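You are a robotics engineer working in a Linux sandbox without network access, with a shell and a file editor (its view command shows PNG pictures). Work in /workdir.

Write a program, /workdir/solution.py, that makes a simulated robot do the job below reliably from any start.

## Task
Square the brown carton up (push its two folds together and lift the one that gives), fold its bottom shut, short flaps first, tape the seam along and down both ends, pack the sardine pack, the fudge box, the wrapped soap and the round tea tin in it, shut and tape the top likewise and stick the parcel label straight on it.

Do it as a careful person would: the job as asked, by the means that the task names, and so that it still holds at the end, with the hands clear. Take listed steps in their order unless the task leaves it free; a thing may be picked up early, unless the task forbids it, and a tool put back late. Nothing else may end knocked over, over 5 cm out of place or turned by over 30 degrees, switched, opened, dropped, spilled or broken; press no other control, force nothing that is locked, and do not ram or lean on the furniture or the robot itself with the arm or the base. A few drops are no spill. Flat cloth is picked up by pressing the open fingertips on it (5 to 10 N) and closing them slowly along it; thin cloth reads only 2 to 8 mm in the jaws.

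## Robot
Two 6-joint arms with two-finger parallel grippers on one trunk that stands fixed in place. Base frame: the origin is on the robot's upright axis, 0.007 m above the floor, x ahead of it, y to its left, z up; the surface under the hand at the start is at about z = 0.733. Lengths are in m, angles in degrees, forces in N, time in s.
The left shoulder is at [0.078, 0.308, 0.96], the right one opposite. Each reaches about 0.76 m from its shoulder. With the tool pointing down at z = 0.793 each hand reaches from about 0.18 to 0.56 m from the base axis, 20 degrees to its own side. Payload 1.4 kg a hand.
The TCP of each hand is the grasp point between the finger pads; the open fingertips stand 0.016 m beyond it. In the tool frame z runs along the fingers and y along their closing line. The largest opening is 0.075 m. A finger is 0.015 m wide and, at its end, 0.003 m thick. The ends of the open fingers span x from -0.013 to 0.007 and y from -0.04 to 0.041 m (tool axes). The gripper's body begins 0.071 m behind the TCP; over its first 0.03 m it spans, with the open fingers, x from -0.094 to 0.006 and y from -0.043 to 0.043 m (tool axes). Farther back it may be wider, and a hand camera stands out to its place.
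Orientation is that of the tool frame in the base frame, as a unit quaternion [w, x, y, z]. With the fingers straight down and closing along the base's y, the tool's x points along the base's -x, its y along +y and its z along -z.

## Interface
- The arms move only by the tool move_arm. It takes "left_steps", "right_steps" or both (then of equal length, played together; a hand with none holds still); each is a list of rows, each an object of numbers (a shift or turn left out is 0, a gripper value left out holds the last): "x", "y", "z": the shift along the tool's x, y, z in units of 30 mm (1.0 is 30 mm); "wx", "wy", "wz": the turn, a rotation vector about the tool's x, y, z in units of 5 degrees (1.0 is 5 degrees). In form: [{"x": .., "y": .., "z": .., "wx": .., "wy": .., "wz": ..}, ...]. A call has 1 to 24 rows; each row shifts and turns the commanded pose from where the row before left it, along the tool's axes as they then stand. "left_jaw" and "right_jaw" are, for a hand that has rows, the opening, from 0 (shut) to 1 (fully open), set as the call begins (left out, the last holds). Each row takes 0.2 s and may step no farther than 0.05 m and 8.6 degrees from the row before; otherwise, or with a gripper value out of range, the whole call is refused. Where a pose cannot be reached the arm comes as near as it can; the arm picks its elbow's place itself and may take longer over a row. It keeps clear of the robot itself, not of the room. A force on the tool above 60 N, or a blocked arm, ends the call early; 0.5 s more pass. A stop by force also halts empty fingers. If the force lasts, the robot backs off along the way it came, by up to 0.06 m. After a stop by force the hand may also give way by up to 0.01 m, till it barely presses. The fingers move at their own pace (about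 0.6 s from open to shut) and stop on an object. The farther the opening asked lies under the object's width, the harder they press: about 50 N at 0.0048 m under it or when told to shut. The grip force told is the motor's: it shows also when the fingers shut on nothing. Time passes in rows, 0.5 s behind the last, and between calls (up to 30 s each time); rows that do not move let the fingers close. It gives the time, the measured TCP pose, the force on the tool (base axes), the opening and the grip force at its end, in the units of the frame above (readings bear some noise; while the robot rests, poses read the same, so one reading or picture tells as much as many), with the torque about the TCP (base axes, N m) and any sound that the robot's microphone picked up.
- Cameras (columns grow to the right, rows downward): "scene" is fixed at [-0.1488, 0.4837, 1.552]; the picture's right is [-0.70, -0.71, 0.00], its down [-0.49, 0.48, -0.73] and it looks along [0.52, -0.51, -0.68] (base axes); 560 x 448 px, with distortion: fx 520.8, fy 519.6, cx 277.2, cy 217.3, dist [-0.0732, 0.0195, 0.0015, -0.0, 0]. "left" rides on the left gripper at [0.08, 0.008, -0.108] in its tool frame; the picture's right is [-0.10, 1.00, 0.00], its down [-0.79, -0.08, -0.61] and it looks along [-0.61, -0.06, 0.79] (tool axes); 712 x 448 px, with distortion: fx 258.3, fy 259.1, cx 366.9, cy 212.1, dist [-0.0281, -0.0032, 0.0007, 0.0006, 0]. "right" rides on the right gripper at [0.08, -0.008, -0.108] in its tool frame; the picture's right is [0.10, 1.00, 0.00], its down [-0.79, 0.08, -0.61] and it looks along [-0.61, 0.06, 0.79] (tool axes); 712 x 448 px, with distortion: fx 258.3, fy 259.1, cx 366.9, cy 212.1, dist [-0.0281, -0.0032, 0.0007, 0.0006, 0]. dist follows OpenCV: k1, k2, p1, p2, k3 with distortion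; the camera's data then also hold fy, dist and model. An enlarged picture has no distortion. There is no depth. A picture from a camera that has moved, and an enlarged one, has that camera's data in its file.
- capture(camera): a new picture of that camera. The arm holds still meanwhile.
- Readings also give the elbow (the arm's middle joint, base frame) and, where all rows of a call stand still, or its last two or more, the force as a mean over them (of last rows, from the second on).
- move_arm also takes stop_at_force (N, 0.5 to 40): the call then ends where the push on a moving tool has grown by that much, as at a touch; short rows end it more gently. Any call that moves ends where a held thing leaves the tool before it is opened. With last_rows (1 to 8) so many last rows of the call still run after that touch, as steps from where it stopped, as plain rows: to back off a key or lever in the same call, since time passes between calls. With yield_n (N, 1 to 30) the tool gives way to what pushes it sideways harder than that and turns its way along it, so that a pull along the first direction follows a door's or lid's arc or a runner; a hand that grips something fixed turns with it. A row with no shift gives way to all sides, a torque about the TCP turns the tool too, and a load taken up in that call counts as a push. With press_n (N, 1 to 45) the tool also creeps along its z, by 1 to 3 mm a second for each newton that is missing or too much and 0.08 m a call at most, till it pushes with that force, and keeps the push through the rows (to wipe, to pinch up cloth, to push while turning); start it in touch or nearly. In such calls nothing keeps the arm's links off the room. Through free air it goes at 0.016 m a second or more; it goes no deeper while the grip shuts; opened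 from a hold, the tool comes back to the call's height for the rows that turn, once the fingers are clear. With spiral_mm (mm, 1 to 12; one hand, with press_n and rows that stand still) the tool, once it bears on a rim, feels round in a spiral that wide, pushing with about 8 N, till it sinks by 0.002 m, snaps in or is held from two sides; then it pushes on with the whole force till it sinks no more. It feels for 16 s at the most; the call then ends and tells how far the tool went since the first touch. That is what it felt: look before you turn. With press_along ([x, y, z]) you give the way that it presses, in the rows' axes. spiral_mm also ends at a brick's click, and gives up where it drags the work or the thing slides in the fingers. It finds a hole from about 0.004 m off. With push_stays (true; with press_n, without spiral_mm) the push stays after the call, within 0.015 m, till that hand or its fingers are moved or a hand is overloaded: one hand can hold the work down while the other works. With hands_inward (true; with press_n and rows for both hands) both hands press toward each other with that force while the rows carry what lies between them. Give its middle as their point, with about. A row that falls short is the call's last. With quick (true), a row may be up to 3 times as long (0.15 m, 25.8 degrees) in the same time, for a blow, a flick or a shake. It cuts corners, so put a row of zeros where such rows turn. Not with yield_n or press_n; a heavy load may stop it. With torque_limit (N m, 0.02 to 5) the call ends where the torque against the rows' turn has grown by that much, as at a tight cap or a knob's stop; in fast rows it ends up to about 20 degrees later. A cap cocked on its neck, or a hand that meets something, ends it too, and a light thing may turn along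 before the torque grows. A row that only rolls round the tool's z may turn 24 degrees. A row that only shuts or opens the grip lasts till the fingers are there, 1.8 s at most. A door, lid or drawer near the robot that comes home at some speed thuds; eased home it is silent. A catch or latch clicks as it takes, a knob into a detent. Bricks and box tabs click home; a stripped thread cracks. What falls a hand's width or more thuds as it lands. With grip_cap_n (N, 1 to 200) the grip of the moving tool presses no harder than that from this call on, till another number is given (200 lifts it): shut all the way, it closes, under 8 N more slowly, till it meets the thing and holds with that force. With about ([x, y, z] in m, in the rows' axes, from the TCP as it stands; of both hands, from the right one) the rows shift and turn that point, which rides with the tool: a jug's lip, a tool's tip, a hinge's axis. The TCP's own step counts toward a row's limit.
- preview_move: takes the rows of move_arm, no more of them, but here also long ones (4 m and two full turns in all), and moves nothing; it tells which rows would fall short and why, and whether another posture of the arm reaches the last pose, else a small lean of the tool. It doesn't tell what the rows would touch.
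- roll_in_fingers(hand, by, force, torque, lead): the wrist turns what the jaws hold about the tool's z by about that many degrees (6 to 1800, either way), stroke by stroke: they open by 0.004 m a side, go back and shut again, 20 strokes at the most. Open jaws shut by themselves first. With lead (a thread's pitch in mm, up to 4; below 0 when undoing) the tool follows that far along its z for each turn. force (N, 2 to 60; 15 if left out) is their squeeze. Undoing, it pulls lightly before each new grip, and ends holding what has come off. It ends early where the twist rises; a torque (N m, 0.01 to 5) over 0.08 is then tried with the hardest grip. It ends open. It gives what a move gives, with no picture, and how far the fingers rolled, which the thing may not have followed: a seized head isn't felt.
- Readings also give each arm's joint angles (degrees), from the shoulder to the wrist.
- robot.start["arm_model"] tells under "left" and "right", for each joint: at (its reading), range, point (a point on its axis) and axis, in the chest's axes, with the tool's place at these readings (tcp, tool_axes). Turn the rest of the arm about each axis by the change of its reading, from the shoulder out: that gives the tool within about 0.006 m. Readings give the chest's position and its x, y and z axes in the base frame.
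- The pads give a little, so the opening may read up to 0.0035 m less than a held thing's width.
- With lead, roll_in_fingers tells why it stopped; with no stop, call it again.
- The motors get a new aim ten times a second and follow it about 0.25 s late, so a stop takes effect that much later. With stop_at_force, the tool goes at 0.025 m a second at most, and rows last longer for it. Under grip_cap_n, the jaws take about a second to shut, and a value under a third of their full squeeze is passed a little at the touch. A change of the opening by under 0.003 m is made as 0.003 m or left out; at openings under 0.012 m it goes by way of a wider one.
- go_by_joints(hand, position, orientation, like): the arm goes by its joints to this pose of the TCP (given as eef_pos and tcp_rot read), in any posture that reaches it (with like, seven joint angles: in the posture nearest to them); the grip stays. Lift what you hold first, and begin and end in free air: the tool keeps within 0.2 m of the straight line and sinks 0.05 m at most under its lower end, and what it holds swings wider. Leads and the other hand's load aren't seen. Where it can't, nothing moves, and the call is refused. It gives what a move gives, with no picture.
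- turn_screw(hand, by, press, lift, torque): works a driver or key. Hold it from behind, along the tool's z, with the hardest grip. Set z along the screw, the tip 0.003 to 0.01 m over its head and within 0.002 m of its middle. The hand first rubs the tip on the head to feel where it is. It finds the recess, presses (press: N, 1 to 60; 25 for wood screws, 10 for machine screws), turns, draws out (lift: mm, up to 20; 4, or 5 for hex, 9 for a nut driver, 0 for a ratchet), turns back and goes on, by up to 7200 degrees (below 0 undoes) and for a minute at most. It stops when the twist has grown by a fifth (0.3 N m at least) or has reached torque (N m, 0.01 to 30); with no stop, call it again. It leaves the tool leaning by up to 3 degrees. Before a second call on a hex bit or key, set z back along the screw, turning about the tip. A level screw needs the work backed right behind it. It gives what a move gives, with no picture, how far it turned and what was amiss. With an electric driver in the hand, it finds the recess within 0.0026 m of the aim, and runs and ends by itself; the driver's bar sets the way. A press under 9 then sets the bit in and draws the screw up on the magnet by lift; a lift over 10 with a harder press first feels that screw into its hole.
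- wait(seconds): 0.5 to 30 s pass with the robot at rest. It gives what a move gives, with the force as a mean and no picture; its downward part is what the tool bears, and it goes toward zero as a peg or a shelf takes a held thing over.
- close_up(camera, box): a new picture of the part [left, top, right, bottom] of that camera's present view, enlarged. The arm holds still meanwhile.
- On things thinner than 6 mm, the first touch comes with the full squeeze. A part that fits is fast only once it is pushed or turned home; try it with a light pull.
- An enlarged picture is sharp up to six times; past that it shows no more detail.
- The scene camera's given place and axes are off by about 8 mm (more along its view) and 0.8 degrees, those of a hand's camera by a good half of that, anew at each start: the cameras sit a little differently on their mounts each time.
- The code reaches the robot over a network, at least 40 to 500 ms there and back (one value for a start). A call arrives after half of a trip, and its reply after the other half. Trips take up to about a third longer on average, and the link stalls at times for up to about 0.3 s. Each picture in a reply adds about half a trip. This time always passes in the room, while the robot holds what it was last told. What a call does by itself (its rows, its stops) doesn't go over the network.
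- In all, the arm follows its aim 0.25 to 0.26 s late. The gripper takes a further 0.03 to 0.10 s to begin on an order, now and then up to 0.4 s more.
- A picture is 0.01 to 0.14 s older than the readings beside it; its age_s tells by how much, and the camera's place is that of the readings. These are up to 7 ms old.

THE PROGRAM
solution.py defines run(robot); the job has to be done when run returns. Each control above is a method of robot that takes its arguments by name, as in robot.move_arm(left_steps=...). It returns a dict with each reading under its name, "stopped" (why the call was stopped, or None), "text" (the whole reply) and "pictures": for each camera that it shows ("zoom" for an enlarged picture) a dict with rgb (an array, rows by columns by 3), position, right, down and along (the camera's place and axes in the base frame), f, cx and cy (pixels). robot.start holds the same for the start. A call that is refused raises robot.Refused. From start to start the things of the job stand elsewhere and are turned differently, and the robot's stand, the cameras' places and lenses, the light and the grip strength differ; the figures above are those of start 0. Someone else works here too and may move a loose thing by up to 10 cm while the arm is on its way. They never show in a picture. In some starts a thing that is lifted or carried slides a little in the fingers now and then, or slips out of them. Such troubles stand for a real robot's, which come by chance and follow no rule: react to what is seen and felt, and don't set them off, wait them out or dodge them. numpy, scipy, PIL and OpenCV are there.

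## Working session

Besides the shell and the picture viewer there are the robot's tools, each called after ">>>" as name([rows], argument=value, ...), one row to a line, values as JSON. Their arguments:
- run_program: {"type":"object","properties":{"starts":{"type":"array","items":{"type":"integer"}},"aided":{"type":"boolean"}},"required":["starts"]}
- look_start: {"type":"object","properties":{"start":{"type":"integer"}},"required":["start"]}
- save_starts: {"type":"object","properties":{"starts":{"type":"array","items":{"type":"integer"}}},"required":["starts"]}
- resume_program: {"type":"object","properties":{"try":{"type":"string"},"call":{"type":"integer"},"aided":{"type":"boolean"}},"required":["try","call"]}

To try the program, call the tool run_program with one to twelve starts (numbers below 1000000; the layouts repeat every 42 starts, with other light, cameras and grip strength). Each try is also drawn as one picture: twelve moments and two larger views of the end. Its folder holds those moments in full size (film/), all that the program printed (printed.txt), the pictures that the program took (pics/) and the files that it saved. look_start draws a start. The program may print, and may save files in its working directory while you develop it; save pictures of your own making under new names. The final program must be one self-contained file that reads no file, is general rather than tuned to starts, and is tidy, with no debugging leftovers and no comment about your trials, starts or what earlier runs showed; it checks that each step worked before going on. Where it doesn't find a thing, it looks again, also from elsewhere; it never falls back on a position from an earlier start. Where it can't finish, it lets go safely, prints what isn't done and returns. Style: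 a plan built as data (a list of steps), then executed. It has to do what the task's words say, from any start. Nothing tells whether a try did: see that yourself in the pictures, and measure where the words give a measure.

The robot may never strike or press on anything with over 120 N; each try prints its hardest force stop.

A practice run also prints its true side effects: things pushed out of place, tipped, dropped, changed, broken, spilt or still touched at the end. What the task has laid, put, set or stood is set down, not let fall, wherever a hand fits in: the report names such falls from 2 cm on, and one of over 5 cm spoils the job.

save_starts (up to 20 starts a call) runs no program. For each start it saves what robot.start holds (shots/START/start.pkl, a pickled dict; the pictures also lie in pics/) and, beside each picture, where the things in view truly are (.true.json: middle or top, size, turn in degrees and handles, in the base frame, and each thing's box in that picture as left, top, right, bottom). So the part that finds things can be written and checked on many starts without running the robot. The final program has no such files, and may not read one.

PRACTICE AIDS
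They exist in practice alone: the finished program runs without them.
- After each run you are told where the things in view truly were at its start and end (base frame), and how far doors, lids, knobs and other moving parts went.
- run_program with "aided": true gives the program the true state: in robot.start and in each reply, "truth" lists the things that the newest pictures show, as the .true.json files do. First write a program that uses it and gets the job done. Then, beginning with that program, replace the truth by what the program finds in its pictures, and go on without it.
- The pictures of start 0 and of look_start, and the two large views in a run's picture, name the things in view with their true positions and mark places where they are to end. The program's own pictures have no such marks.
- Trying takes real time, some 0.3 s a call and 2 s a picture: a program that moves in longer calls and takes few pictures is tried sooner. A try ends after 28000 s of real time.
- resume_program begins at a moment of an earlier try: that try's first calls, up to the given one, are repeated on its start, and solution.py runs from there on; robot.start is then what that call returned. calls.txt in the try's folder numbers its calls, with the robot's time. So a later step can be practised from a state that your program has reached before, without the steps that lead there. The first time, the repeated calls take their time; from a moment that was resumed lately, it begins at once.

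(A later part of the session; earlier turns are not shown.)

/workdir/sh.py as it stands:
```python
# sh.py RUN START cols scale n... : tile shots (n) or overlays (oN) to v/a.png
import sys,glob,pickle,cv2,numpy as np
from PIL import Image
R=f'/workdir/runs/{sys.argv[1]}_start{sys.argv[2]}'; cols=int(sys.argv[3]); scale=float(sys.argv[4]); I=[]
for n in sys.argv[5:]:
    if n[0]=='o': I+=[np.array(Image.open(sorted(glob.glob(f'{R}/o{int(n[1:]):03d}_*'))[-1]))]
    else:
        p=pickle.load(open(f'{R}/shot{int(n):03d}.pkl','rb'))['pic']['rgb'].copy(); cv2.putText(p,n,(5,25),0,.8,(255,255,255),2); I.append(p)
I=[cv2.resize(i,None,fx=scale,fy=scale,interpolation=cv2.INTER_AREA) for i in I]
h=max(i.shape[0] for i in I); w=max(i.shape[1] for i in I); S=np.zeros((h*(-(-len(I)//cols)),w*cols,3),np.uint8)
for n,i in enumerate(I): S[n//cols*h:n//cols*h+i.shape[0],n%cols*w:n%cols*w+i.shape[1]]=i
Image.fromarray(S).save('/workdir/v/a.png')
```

```bash
cd /workdir; cat p/closer.py
```

```text
from former import *

# ---------------------------------------------------------------- folding the flaps shut

# What it usually takes at a fingertip to fold a flap, and the most that is tried.
SHORT_FORCES, LONG_FORCES = (3.5, 9), (6.5, 14)

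# A long flap keeps the short ones down when it is half shut. Two that are no more than ajar can be pressed shut with one open hand.
HALF_SHUT, AJAR = 50, 40

# The middle of the fingers' slanting backs, in the tool frame.
BACKS = np.array([-0.048, 0, -0.0235])


def spring_back(most):
    """The angle at which a flap comes to rest after it was folded this far."""
    return 0.66 * (most - 12)


def seam_frame(carton):
    """A level frame in the middle of the upper end's shut face, with x along the seam towards the robot's left."""
    along = unit(carton.pose[:3, 0] * [1, 1, 0])
    middle = np.mean([carton_plates(carton)[wall].pose[:3, 3] for wall in WALLS], 0) + (HEIGHT + CARD) / 2 * Z
    return pose(middle, axes(Z, along * np.sign(along @ [-0.5, 0.87, 0])))


def touching(plate, points, turns):
    """Tool poses with the shut tips at points on a plate, backed off till the hand just touches it; and by how far."""
    balls, poses = np.vstack(hand_parts(0)), tip_at(apply(plate.pose, points), turns)
    local = carry(inv(plate.pose) @ poses, balls)
    over = (np.abs(local[..., 0]) < plate.half[0] + 0.004) & (np.abs(local[..., 2]) < plate.half[2] + 0.006)
    back = np.where(over, plate.half[1] + balls[:, 3] - local[..., 1], 0).max(-1)
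    return pose(back[..., None] * plate.pose[:3, 1]) @ poses, back


class Closer(Former):
    """Folds an end of the carton shut."""

    def stroke(self, side, hinge, cartons, turns, spots, prefer, others, swept=()):
        """The best way for a hand to come to a flap and push it through the carton's states, while the other arm takes these postures.

        Of the turns, one is picked for the stroke's second half, and then another to begin with."""
        plates = [carton_plates(carton) for carton in cartons]
        flaps, solids, count = [P.pop(hinge) for P in plates], self.solids("carton"), len(cartons)
        plates[-1].update(enumerate(swept))

        def stages_for(numbers, runs, spots):
            poses, backs = zip(*[touching(flaps[n], spots, R) for n, R in zip(numbers, runs)])
            stages = [Stage(P, 0, solids, list(plates[n].values()), other=others[n]) for n, P in zip(numbers, poses)]
            return stages, (np.array(backs) ** 2).mean(0) / 0.015 ** 2

        stages, cost = stages_for(range(count // 2 + 1, count), [turns] * count, spots)
        best = self.choose(side, stages, prefer + cost).index
        swing = logm(turns[best].T @ turns)
        near = np.flatnonzero((np.linalg.norm(swing, axis=1) < 1) & (spots == spots[best]).all(1))
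        shares = np.clip(1.2 - 1.2 * np.arange(count) / (count // 2 + 1), 0, 1)
        stages, cost = stages_for(range(count), [turns[best] @ expm(share * swing[near]) for share in shares], spots[best])
        outward = flaps[0].pose[:3, 1]
        coming = [Stage(pose(0.03 * outward + 0.05 * Z) @ stages[0].poses, 0, solids + shape("carton", cartons[0]), other=others[0]),
                  stages[0]._replace(poses=pose(0.015 * outward) @ stages[0].poses)]
        return self.choose(side, coming + stages, 0.5 * (prefer[near] + prefer[best]) + cost + (swing[near] ** 2).sum(1))

    def short_strokes(self, carton, end, most):
        """The hands push the short flaps towards each other at their middles, which leaves the carton square and in place."""
        along, plates = seam_frame(carton)[:3, 0], carton_plates(carton)
        hinges = [(wall, end) for wall in sorted(SHORT, key=lambda wall: -plates[wall].pose[:3, 3] @ along)]
        cartons = [bent(carton, dict(zip(hinges, pair))) for pair in np.linspace([angle(carton, hinge) for hinge in hinges], most, 9)]
        choices, others, spots = [], [None] * 9, np.tile((0.06 - FLAP / 2) * Z, (len(ANY_TURN), 1))
        for side, hinge in zip(SIDES, hinges):
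            choices.append(self.stroke(side, hinge, cartons, ANY_TURN, spots, np.zeros(len(spots)), others))
            others = self.arms[side].inverse(choices[-1].poses[2:])[0]
        return hinges, cartons, choices

    def bridge(self, carton, hinge, others):
        """The right hand's way to hold both short flaps down with its fingers' slanting backs, while the left one bends a long flap."""
        S = seam_frame(carton)
        aside = -carton_plates(carton)[hinge[0]].pose[:3, 1]
        lean, twist, off = grid(range(-12, 13, 4), range(-20, 21, 4), (0.014, 0.02, 0.026, 0.032, 0.038)).T
        turns = S[:3, :3] @ rot(Z, 180 + twist) @ rot(X, lean) @ rot(Y, 225)
        down = pose(S[:3, 3] + off[:, None] * aside - 0.001 * Z - turns @ BACKS, turns)
        held = carton_plates(bent(carton, {hinge: HALF_SHUT}))
        stages = [Stage(P, 0, self.solids("carton"), [held[wall, hinge[1]] for wall in LONG], other=q) for q in others for P in (pose(0.1 * Z) @ down, down)]
        return self.choose("right", stages, (twist / 30) ** 2 + (lean / 25) ** 2)

    def long_bend(self, carton, hinge, waiting=None):
        """How the left hand bends a long flap in its jaws, which doesn't shove the carton as a push would; and the carton then.

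        The right hand holds the short flaps down, unless it is waiting in the given posture on the other long flap."""
        carton = bent(carton, {(wall, hinge[1]): 90 for wall in SHORT})
        cartons = [bent(carton, {hinge: a}) for a in (*np.linspace(angle(carton, hinge), HALF_SHUT, 3), HALF_SHUT + 21)]
        if flap_angles(carton, LONG, hinge[1]).max() > 20:
            pinch = self.pinch_for("left", hinge, cartons, [waiting] * 5, slip_out=True)
            return ([], carton) if angle(carton, hinge) > (AJAR if pinch.cost > DOABLE else HALF_SHUT + 15) else ([pinch], cartons[-1])
        waiting = self.arms["right"].inverse(self.bridge(carton, hinge, [None]).poses[1])[0]
        pinch = self.pinch_for("left", hinge, cartons, [waiting] * 4, slip_out=True)
        return [pinch, self.bridge(carton, hinge, self.arms["left"].inverse(pinch.poses[[1, 3]])[0])], cartons[-1]

    def long_stroke(self, carton, hinge, other=None):
        """The right tip's way to shut a bent long flap, leaving room for the other one to follow; and the carton's states."""
        cartons, along = [bent(carton, {hinge: a}) for a in np.linspace(angle(carton, hinge), 91, 3)], seam_frame(carton)[:3, 0]
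        turns, off = np.tile(ANY_TURN, (3, 1, 1)), np.repeat([0.01, -0.015, -0.04], len(ANY_TURN))
        spots = np.outer(off * np.sign(carton_plates(carton)[hinge].pose[:3, 0] @ along), X) + (0.064 - FLAP / 2) * Z
        prefer, facing = 8 * np.maximum(0, 0.4 - turns[:, :, 2] @ along) ** 2 + ((off + 0.02) / 0.05) ** 2, (LONG[hinge[0] == LONG[0]], hinge[1])
        swept = [carton_plates(bent(carton, {facing: a}))[facing] for a in (35, 55, 75) if a > angle(carton, facing)]
        return self.stroke("right", hinge, cartons, turns, spots, prefer, [other, None, None], swept), cartons

    def long_cost(self, carton, hinges):
        """What it costs to fold the long flaps in this order. One that is bent already should come first.

        Else the far one should: folded last, it catches on the left hand, which drags an empty carton along."""
        drags = carton_plates(carton)[hinges[0][0]].pose[0, 1] < 0 and not self.packed
        cost, waiting = max(0, angle(carton, hinges[1]) - angle(carton, hinges[0]) - 5) / 2 + 4 * drags, None
        for hinge in hinges:
            choices, carton = self.long_bend(carton, hinge, waiting)
            stroke, (*_, carton) = self.long_stroke(carton, hinge)
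            cost, waiting = cost + sum(choice.cost for choice in choices + [stroke]), self.arms["right"].inverse(stroke.poses[-1])[0]
        return cost

    def push_flaps(self, hinges, cartons, ways):
        """Take the hands along their ways, a pose for each state of the carton, and push as hard as their flaps need.

        Short flaps wedge between the long ones if the carton isn't quite square; they square it when the push is taken off."""
        hinges, short = dict(zip(ways, hinges)), hinges[0][0] in SHORT
        force, most = SHORT_FORCES if short else LONG_FORCES
        for n, carton in enumerate(cartons[1:], 1):
            inward = {side: -carton_plates(carton)[hinge].pose[:3, 1] for side, hinge in hinges.items()}
            for _ in range(5):
                self.creep({side: way[n] for side, way in ways.items()}, 0.005, 2, 6, inward, speed=0.06, push={side: force * inward[side] for side in ways})
                behind = np.mean([self.lag(side) @ inward[side] for side in ways])
                log("     push", n, force, [(mm(self.lag(k)), self.effort(k).round()) for k in ways])  #D
                force = np.clip(force + 200 * behind, 2, most)
                if short and behind > 0.004:
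                    self.ease(*ways)
                if behind < (0.003 if carton is cartons[-1] else 0.008):
                    rest = {hinge: max(spring_back(angle(carton, hinge)), angle(self.carton, hinge)) for hinge in hinges.values()}
                    self.things["carton"] = bent(self.carton, rest)
                    break
            if n % 2 == (len(cartons) - 1) % 2:  #D
                self.shoot("scene", corners(shape("carton", carton)))  #D
                peek("truth", ([round(angle(carton, h)) for h in hinges.values()]))  #D
            if behind > 0.015:
                self.move({side: way[n::-1] for side, way in ways.items()})
                raise Failed("a flap does not give")

    def crease_short(self, attempt, end):
        """Bend the short flaps in between the long ones, held in the jaws: a push on them would shove or flatten the carton."""
        for hinge in ((wall, end) for wall in SHORT):
            carton = self.watch()
            if angle(carton, hinge) < 24:
                cartons = [bent(carton, {hinge: a}) for a in (angle(carton, hinge), 25, 42, 57, 33)]
                choice = cheapest(self.pinch_for(side, hinge, cartons) for side in SIDES)
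                log("   crease", why(choice))  #D
                self.make_way(choice)
                self.pinch(carton, [choice])
                self.creep({choice.side: choice.poses[2:5]}, 0.003, 2, 4, speed=0.07, push={choice.side: -Z})
                self.wait(2)
                self.shoot("scene")  #D
                peek("truth", (mm(self.lag(choice.side)), self.effort(choice.side).round()))  #D
                self.move({choice.side: choice.poses[5]}, 0.07)
                self.things["carton"] = cartons[-1]
                self.let_go([choice])
        if flap_angles(self.watch(), SHORT, end).min() < 22:
            raise Failed("a short flap did not stay bent")

    def fold_short(self, attempt, end):
        """Fold the short flaps in, and on beyond shut, so that they spring back as little as may be."""
        carton = self.watch()
        if flap_angles(carton, SHORT, end).min() < 62:
            hinges, cartons, choices = self.short_strokes(carton, end, 132 if end == "bottom" else 116)
            log("   short", why(*choices))  #D
            self.come_to(choices)
            self.check_still(carton)
            self.move({c.side: c.poses[1] for c in choices})
            self.creep({c.side: c.poses[2] for c in choices}, 0.003, 2, 4, speed=0.06)
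            self.push_flaps(hinges, cartons, {c.side: c.poses[2:] for c in choices})
            self.wait(2)
            back = [n for n, c in enumerate(cartons, 2) if angle(c, hinges[0]) > 90][::-1]
            self.move({c.side: [*c.poses[back], self.drawn_back(c.side, c.poses[back[-1]], 0.11)] for c in choices})
            self.step_back()
            if flap_angles(self.watch(), SHORT, end).min() < 60 - 3 * attempt:
                raise Failed("the short flaps sprang back too far")

    def let_rise(self, hinge):
        """Take the right tip off a long flap, along the way on which that springs back."""
        rise = np.array([(0.002, 0.017), (0.009, 0.033), (0.02, 0.05)]) @ [carton_plates(self.carton)[hinge[0]].pose[:3, 1], Z]
        self.bias["right"] = np.zeros(6)
        self.move({"right": self.hand("right")}, rest=1)
        self.move({"right": pose(rise) @ self.hand("right")}, 0.06)
        self.things["carton"] = bent(self.carton, {hinge: spring_back(90)})
        self.move({"right": self.drawn_back("right", self.hand("right"), 0.04)})

    def shut_long(self, hinge, held):
        """Fold a long flap, and leave the right tip on it. That tip may be holding the other one down at first."""
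        carton = self.carton
        choices, after = self.long_bend(carton, hinge, held and self.joints("right"))
        log("   long", hinge, why(*choices))  #D
        if choices:
            pinch = choices[0]
            if not held:
                self.make_way(pinch)
            self.pinch(carton, [pinch])
            for bridge in choices[1:]:
                self.come_to([bridge])
                self.creep({"right": bridge.poses[1]}, 0.003, 3, 5, speed=0.07, push={"right": -2 * Z})
                self.creep({"left": pinch.poses[2:4]}, 0.004, 2, 5, speed=0.05, push={"left": -5 * Z})
                self.move({"right": bridge.poses[0]})
            self.creep({"left": pinch.poses[2 * len(choices):5]}, 0.004, 2, 5, speed=0.05, push={"left": -5 * Z})
            self.shoot("scene", corners(shape("carton", carton)))  #D
            peek("truth", ("bent", mm(self.opening("left")), mm(self.lag("left")), self.effort("left").round()))  #D
            self.things["carton"] = after
        if held:
            self.let_rise(held)
        if angle(self.watch(free=()), hinge) < angle(after, hinge) - 14:
            raise Failed("a long flap did not bend")
        stroke, cartons = self.long_stroke(self.carton, hinge, self.joints("left"))
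        self.come_to([stroke])
        self.move({"right": stroke.poses[1]})
        self.creep({"right": stroke.poses[2]}, 0.003, 2, 4, speed=0.06)
        if choices:
            self.move({"right": stroke.poses[2]}, rest=1, push={"right": -7 * Z})
            self.release("left", LOOSE)
            self.move({"left": self.hand("left") @ inv(pinch.poses[-2]) @ pinch.poses[-1]})
        self.push_flaps([hinge], cartons, {"right": stroke.poses[2:]})
        self.move({"right": stroke.poses[-1]}, rest=4, push={"right": -9 * Z})
        self.things["carton"] = cartons[-1]._replace(pose=self.watch(cartons[-1], free=()).pose)

    def fold_long(self, attempt, end):
        """Fold the long flaps over the short ones."""
        carton = self.watch()
        if flap_angles(carton, LONG, end).min() < AJAR:
            first, second = min(([(wall, end) for wall in walls] for walls in (LONG, LONG[::-1])), key=lambda hinges: self.long_cost(carton, hinges))
            self.shut_long(first, None)
            self.shut_long(second, first)
            self.let_rise(second)
            self.step_back()
            if flap_angles(self.watch(), LONG, end).min() < AJAR:
                raise Failed("the long flaps sprang back too far")
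```

```bash
cd /workdir; grep -E "^(26[0-9]|40[3-8]) " runs/129_start47/read.txt | cut -c1-420; ls runs/129_start47 | grep -E "shot(26|27|28|40|41)|o(27|28|40)"
```

```text
260 l [534 -177 1008] q [41 47 59 3 69 -9] F [3 0 4] w 50.4 0 r [409 -265 1024] q [29 6 103 64 129 -90] F [-4 3 24] w 50.0 0
261 l [530 -180 1010] q [41 47 60 2 69 -8] F [7 -5 3] w 2.7 53 r [411 -264 1024] q [29 6 103 63 128 -90] F [-5 4 21] w 49.9 0
262 l [529 -181 1010] q [41 47 60 2 68 -8] F [6 -5 3] w 2.7 53 r [414 -263 1023] q [29 7 102 62 129 -90] F [-4 2 21] w 3.2 53
263 l [530 -179 1016] q [41 47 57 6 69 -9] F [-7 5 -7] w 2.7 53 r [410 -268 1026] q [28 8 100 67 129 -89] F [-4 0 11] w 2.9 52
265 l [522 -158 1014] q [40 42 66 3 67 -10] F [10 -11 3] w 2.7 53 r [414 -309 1029] q [21 2 106 60 127 -99] F [-3 14 17] w 2.9 53
267 l [473 -110 1014] q [39 26 92 -7 67 -11] F [10 -9 2] w 2.7 53 r [464 -353 1030] q [11 10 98 55 125 -112] F [-9 10 13] w 2.9 53
404 l [271 100 1262] q [52 -26 82 65 90 -102] F [1 1 -6] w 50.2 0 r [352 -110 995] q [32 7 94 59 90 6] F [5 5 2] w 50.2 0
405 l [271 100 1262] q [52 -26 82 65 90 -102] F [2 0 -6] w 50.2 0 r [361 -105 999] q [32 7 94 56 90 6] F [2 1 -2] w 50.2 0
406 l [271 100 1262] q [52 -26 82 65 90 -102] F [1 0 -6] w 50.2 0 r [362 -104 1000] q [32 7 94 56 90 6] F [-2 0 0] w 2.5 54
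407 l [271 100 1262] q [52 -26 82 65 90 -102] F [2 1 -6] w 50.2 0 r [400 -146 1028] q [2 19 90 60 26 -14] F [-1 11 24] w 25.9 53
o271_051_carton.jpg
o275_052_carton.jpg
o283_053_carton.jpg
o287_054_carton.jpg
o403_067_carton.jpg
shot264.pkl
shot266.pkl
shot268.pkl
shot269.pkl
shot270.pkl
shot271.pkl
shot273.pkl
shot274.pkl
shot275.pkl
shot278.pkl
shot280.pkl
shot281.pkl
shot282.pkl
shot283.pkl
shot285.pkl
shot286.pkl
shot287.pkl
shot289.pkl
shot401.pkl
shot402.pkl
shot403.pkl
shot408.pkl
shot409.pkl
shot410.pkl
```

```bash
cd /workdir; cat p/rig.py
```

```text
from models import *

# ---------------------------------------------------------------- driving the robot

CAMERAS = SIDES + ("scene",)
OPEN, GENTLY = 0.075, 0.025

# The whole trim holds that of each arm, and then the scene camera's nudge.
ARM_SPREAD = np.repeat([0.009, 0.04, 0.0045, 0.007, 0.0025, 0.007], 3)
TRIM_SPREAD = np.r_[ARM_SPREAD, ARM_SPREAD, 0.008, 0.008, 0.014, [0.014] * 3]
TRIM_OF = {"left": slice(0, 18), "right": slice(18, 36), "scene": slice(36, 42)}

# What a hand carries, in the tool frame: balls that cover it, its weight and where that acts, and the point that it works with;
# then its name, the thing itself, and the tool's pose in its level frame.
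Load = namedtuple("Load", "balls weight middle point name thing grip", defaults=(np.zeros((0, 4)), 0.0, TIP, TIP, None, None, None))
Shot = namedtuple("Shot", "camera picture joints openings")


class Failed(Exception):
    """Something did not go as it should; the step may be tried again."""


def trimmed_eye(shot, trim):
    own = trim[..., TRIM_OF[shot.camera]]
    if shot.camera == "scene":
        return pose(shot.picture["position"], axes(shot.picture["along"], shot.picture["right"])) @ nudge(own)
    arm = Arm(shot.camera, own)
    return arm.forward(shot.joints[shot.camera] + arm.offsets) @ arm.mount


def trim_effect(shot, trim):
    """How each value of the trim nudges the shot's camera."""
    return offset(trimmed_eye(shot, trim), trimmed_eye(shot, trim + 1e-4 * np.eye(len(trim)))).T / 1e-4


class Rig:
    """The robot with true poses in and out: it makes up for joint offsets, friction and softness."""

    def __init__(self, robot):
        self.robot, self.reply, self.sounds, self.wariness = robot, robot.start, "", 0.0
        self.scene = robot.start["pictures"]["scene"]
        self.set_trim(0 * TRIM_SPREAD, np.diag(TRIM_SPREAD ** 2))
        self.greys = {camera: [] for camera in CAMERAS}
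        self.load = {side: Load() for side in SIDES}
        self.friction = {side: FRICTION for side in SIDES}
        self.sent, self.aim, self.drag, self.bias, self.push = {}, {}, {}, {}, {}
        self.restart(*SIDES)

    def set_trim(self, trim, doubt):
        self.trim, self.trim_doubt = trim, doubt
        self.arms = {side: Arm(side, trim[TRIM_OF[side]]) for side in SIDES}

    def restart(self, *sides):
        """Take the measured poses as the commanded ones, as the robot does after a stop."""
        for side in sides:
            self.sent[side], self.aim[side] = self.reading(side), self.joints(side)
            self.drag[side], self.bias[side], self.push[side] = np.zeros(6), np.zeros(6), np.zeros(3)

    def regain(self, side):
        """Command a hand to where it is, since its command isn't known after a row that fell short."""
        here = self.reply
        self.restart(side)
        self.call("go_by_joints", hand=side, position=here[side + "_eef_pos"], orientation=here[side + "_tcp_rot"], like=here[side + "_joint angles"])

    def call(self, control, **arguments):
        try:
            reply = getattr(self.robot, control)(**arguments)
        except self.robot.Refused as refusal:
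            raise Failed(f"{control} was refused: {refusal}") from refusal
        peek("call", self, control, reply)  #D
        if "left_eef_pos" in reply:
            self.reply = reply
        self.sounds += " ".join(line for line in reply["text"].split("\n") if "heard" in line)
        return reply

    def reading(self, side):
        return pose(self.reply[side + "_eef_pos"], Rotation.from_quat(np.roll(self.reply[side + "_tcp_rot"], -1)).as_matrix())

    def joints(self, side):
        return AS_READ[side].inverse(self.reading(side))[0] + self.arms[side].offsets

    def hand(self, side):
        return self.arms[side].forward(self.joints(side))

    def point(self, side):
        """Where the fingertips, or the working point of what they hold, are."""
        return apply(self.hand(side), self.load[side].point)

    def lag(self, side):
        """From the working point to where it should be."""
        return apply(self.arms[side].forward(self.aim[side]), self.load[side].point) - self.point(side)

    def opening(self, side):
        return self.reply[side + "_grip_width"]

    def has_lost(self, side, before):
        """Whether the jaws, which stood at this opening before, may have lost something that they are meant to hold."""
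        meant = 0.0005 < self.opening(side) < 0.015 or self.load[side].name or self.load[side].weight
        return bool(meant) and self.opening(side) < max(0.012, before - 0.002)

    def give(self, side, q, force):
        """How far the joints yield under the hand's load and this push."""
        load = self.load[side]
        torque = np.einsum("...ij,...i", self.arms[side].jacobian(q, load.point), force) + load.weight * self.arms[side].jacobian(q, load.middle)[..., 2, :]
        return torque / STIFFNESS

    def rubbing(self, side, q):
        """How far friction holds the joints back, going the way they last went."""
        return self.drag[side] * self.friction[side] * [1, 1 + 0.8 * max(math.sin(q[1]), -0.3), 1, 1, 1, 1]

    def effort(self, side):
        """The force that the working point exerts, as the joints' yielding shows it."""
        q = self.joints(side)
        strain = AS_READ[side].inverse(self.sent[side])[0] + self.arms[side].offsets - q - self.give(side, q, np.zeros(3)) - self.rubbing(side, q)
        return np.linalg.lstsq(self.arms[side].jacobian(q, self.load[side].point).T / (STIFFNESS * FRICTION)[:, None], strain / FRICTION, rcond=None)[0]

    def leads(self, side, path, forces):
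        """By how much the command must run ahead of each joint vector, against friction and softness."""
        at, drags = self.joints(side), []
        for q in path + 0.2 * (self.give(side, path, forces) - self.give(side, path, self.push[side])):
            moving = 1 - np.exp(-((q - at) / 0.004) ** 2)
            self.drag[side] = self.drag[side] + moving * (np.sign(q - at) - self.drag[side])
            at = at + moving * (q - at)
            drags.append(self.rubbing(side, q))
        return np.array(drags) + self.bias[side] - self.arms[side].offsets + self.give(side, path, forces)

    def learn_friction(self, side):
        """After a move through free air: joints that fell short have more friction than was thought."""
        short = np.clip((self.aim[side] - self.joints(side)) * self.drag[side] ** 3, -0.015, 0.015)
        self.friction[side] = np.clip(self.friction[side] + 0.2 * short, 0.3 * FRICTION, 2.5 * FRICTION)

    def play(self, paths, push=None, jaws=None, **options):
        """Take the arms through joint vectors, one a row, while their pushes change to the given ones."""
        commands = {}
        for side, path in paths.items():
            forces = np.linspace(self.push[side], (push or {}).get(side, np.zeros(3)), len(path) + 1)[1:]
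            wanted = admissible(side, path + self.leads(side, path, forces), max(self.opening(side), (jaws or {}).get(side, 0)))
            commands[side] = np.vstack([AS_READ[side].inverse(self.sent[side])[0], wanted])
            self.aim[side], self.push[side] = path[-1], forces[-1]
        steps = [gap(P[:-1], P[1:]) for side, Q in commands.items() for P in [AS_READ[side].forward(Q)]]
        parts = np.max([np.maximum(far / 0.046, turned / 8) for far, turned in steps], 0).astype(int) + 1
        poses = {side: AS_READ[side].forward(np.concatenate([np.linspace(a, b, n + 1)[1:] for a, b, n in zip(Q, Q[1:], parts)]))
                 for side, Q in commands.items()}
        options.update({side + "_jaw": float(np.clip(width / OPEN, 0, 1)) for side, width in (jaws or {}).items()})
        for first in range(0, parts.sum(), 24):
            for side, P in poses.items():
                P = np.array([self.sent[side], *P[first:first + 24]])
                rows = offset(P[:-1], P[1:]) / np.repeat([0.03, math.radians(5)], 3)
                options[side + "_steps"] = [dict(zip(("x", "y", "z", "wx", "wy", "wz"), row)) for row in rows.tolist()]
            openings, reply = {side: self.opening(side) for side in SIDES}, self.call("move_arm", **options)
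            self.sent.update({side: P[first:first + 24][-1] for side, P in poses.items()})
            log("     strain", {k: (mm(gap(self.sent[k], self.reading(k))[0]), round(gap(self.sent[k], self.reading(k))[1])) for k in poses}, parts.sum()) if max(gap(self.sent[k], self.reading(k))[0] for k in poses) > 0.1 else None  #D
            if any(f"{side} hand): the held thing left" in (reply["stopped"] or "") and not self.has_lost(side, openings[side]) for side in SIDES):
                done = sum(np.linalg.norm(path - self.joints(side), axis=1) for side, path in paths.items()).argmin()
                self.sent = {side: self.reading(side) for side in SIDES}
                return self.play({side: paths.get(side, np.array([self.aim[side]] * len(parts)))[done:] for side in SIDES}, self.push)
            if reply["stopped"]:
                self.restart(*SIDES)
                raise Failed(reply["stopped"])
            if "out of reach" in reply["text"]:
                self.wariness += 0.008
                self.restart(*paths)
                for side in paths:
                    self.regain(side)
                raise Failed("a pose was out of reach")
        for side in paths:
            if np.linalg.norm(self.lag(side)) > 0.055:
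                log("   lag", mm(self.lag(side)), self.effort(side).round())  #D
                raise Failed(f"the {side} hand was held up")

    def move(self, goals, speed=0.12, rest=0, **options):
        """Move hands in straight lines to a pose each, or through equally many."""
        ways = {side: np.array([self.arms[side].forward(self.aim[side]), *np.reshape(goal, (-1, 4, 4))]) for side, goal in goals.items()}
        steps = [gap(P[:-1], P[1:]) for P in ways.values()]
        parts = np.max([np.maximum(far, turned / 250) / (0.2 * speed) for far, turned in steps], 0).astype(int) + 1
        paths = {}
        for side, P in ways.items():
            poses = np.concatenate([blend(A, B, np.linspace(0, 1, n + 1)[1:]) for A, B, n in zip(P, P[1:], parts)] + [P[-1:]] * rest)
            paths[side], margin = self.arms[side].inverse(poses)
            if margin.min() < -8:
                raise Failed(f"the {side} arm cannot go that way")
        self.play(paths, **options)

    def creep(self, goals, within=0.003, tries=3, most=12.0, loose=None, share=1.0, **options):
        """Move, then make up for a share of what the hands lack, but not along the loose ways or beyond a force. True if they got there."""
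        for left in range(tries)[::-1]:
            self.move(goals, **options)
            goals, lacks = {side: self.arms[side].forward(self.aim[side]) for side in goals}, {}
            for side, goal in goals.items():
                ways = np.reshape((loose or {}).get(side, []), (-1, 3))
                goal = pose(-ways.T @ ways @ self.lag(side)) @ goal
                far, turned = gap(goal @ pose(self.load[side].point), self.hand(side) @ pose(self.load[side].point))
                if max(far, 0.0012 * turned) > within:
                    lacks[side] = share * np.clip(self.arms[side].inverse(goal)[0] - self.joints(side), -0.15, 0.15)
            if not lacks:
                return True
            for side, lack in lacks.items() if left else ():
                strain = np.linalg.norm(self.effort(side) - self.push[side]) / most
                kept = np.median([0 * lack, self.bias[side], self.bias[side] + lack], 0)
                self.bias[side] = np.where(lack * self.drag[side] > 0, self.bias[side] + lack, kept) / max(1, strain)
        return False

    def ease(self, *sides, **push):
        """Let hands stay where they are, with no strain left in the arms but the pushes given."""
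        self.bias.update({side: np.zeros(6) for side in sides})
        self.play({side: np.array([self.joints(side)] * 3) for side in sides}, push)

    def lift_off(self, side):
        """Take fingertips off what they press on: backwards, as they may have dug in, and up."""
        self.ease(side)
        self.move({side: pose(np.outer([0.004, 0.03], Z)) @ self.hand(side) @ pose(-0.02 * Z)}, 0.05)

    def grip(self, side, width, force=200):
        """Set the jaws and give the opening that they come to. Opening leaves the cap on their force as it is."""
        cap = {} if width else {"grip_cap_n": force}
        self.play({side: np.array([self.aim[side]] * (4 if force > 50 else 16))}, self.push, {side: width}, **cap)
        return self.opening(side)

    def wait(self, seconds):
        self.call("wait", seconds=seconds)

    def snapshot(self, camera, picture):
        return Shot(camera, picture, {side: self.joints(side) - self.arms[side].offsets for side in SIDES}, {side: self.opening(side) for side in SIDES})

    def shoot(self, camera, around=None):
        """A new picture; the scene camera's is enlarged to the points given."""
        if around is not None and camera == "scene":
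            size = np.array(self.scene["rgb"].shape[1::-1])
            local = apply(inv(trimmed_eye(self.snapshot(camera, self.scene), self.trim)), around)
            pixels = local[:, :2] / local[:, 2:] * self.scene["f"] + [self.scene["cx"], self.scene["cy"]]
            half = size * np.clip((0.5 * np.ptp(pixels, axis=0) + 25) / size, 0.1, 0.5).max()
            middle = np.clip((pixels.min(0) + pixels.max(0)) / 2, half, size - half)
            box = np.r_[middle - half, middle + half].astype(int).tolist()
            return self.snapshot(camera, self.call("close_up", camera=camera, box=box)["pictures"]["zoom"])
        return self.snapshot(camera, self.call("capture", camera=camera)["pictures"][camera])

    def view(self, shot):
        effect, camera = trim_effect(shot, self.trim), shot.camera
        play = np.repeat([0.0004, 0.0004] if camera == "scene" else np.multiply([0.0015, 0.005], 1 + np.linalg.norm(self.push[camera]) / 3), 3)
        lumps = [lump for side in SIDES for lump in self.arms[side].lumps(shot.joints[side] + self.arms[side].offsets, shot.openings[side], side == camera)]
        return View(shot.picture, trimmed_eye(shot, self.trim), np.linalg.cholesky(effect @ self.trim_doubt @ effect.T + np.diag(play ** 2)),
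                    lumps, np.median(self.greys[camera], 0) if self.greys[camera] else None)
```

```bash
cd /workdir; grep -E "^(25[3-9]) " runs/129_start47/read.txt | cut -c1-420; python3 sh.py 129 47 2 1.3 264 266 270 408; grep -n "^WALLS\|^SHORT\|^LONG\|WALLS =" p/*.py
```

```text
253 l [525 -161 1058] q [40 44 53 15 69 -10] F [-11 10 -6] w 50.4 0 r [321 -307 1252] q [-5 -24 75 77 70 -96] F [1 -1 -4] w 58.0 0
254 l [525 -164 1063] q [40 44 52 14 68 -9] F [-10 9 -4] w 50.4 0 r [398 -265 1062] q [30 10 89 82 128 -86] F [1 -1 2] w 50.0 0
255 l [525 -163 1062] q [40 44 52 15 68 -9] F [-10 7 -4] w 50.4 0 r [399 -266 1064] q [30 10 89 82 128 -87] F [-1 -2 0] w 50.0 0
259 l [532 -175 1007] q [41 47 59 4 69 -9] F [0 1 4] w 50.4 0 r [402 -268 1028] q [29 6 102 67 129 -90] F [-2 6 19] w 50.0 0
p/closer.py:6:SHORT_FORCES, LONG_FORCES = (3.5, 9), (6.5, 14)
p/models.py:11:WALLS = ("left", "back", "right", "front")
p/models.py:12:SHORT, LONG = WALLS[::2], WALLS[1::2]
```

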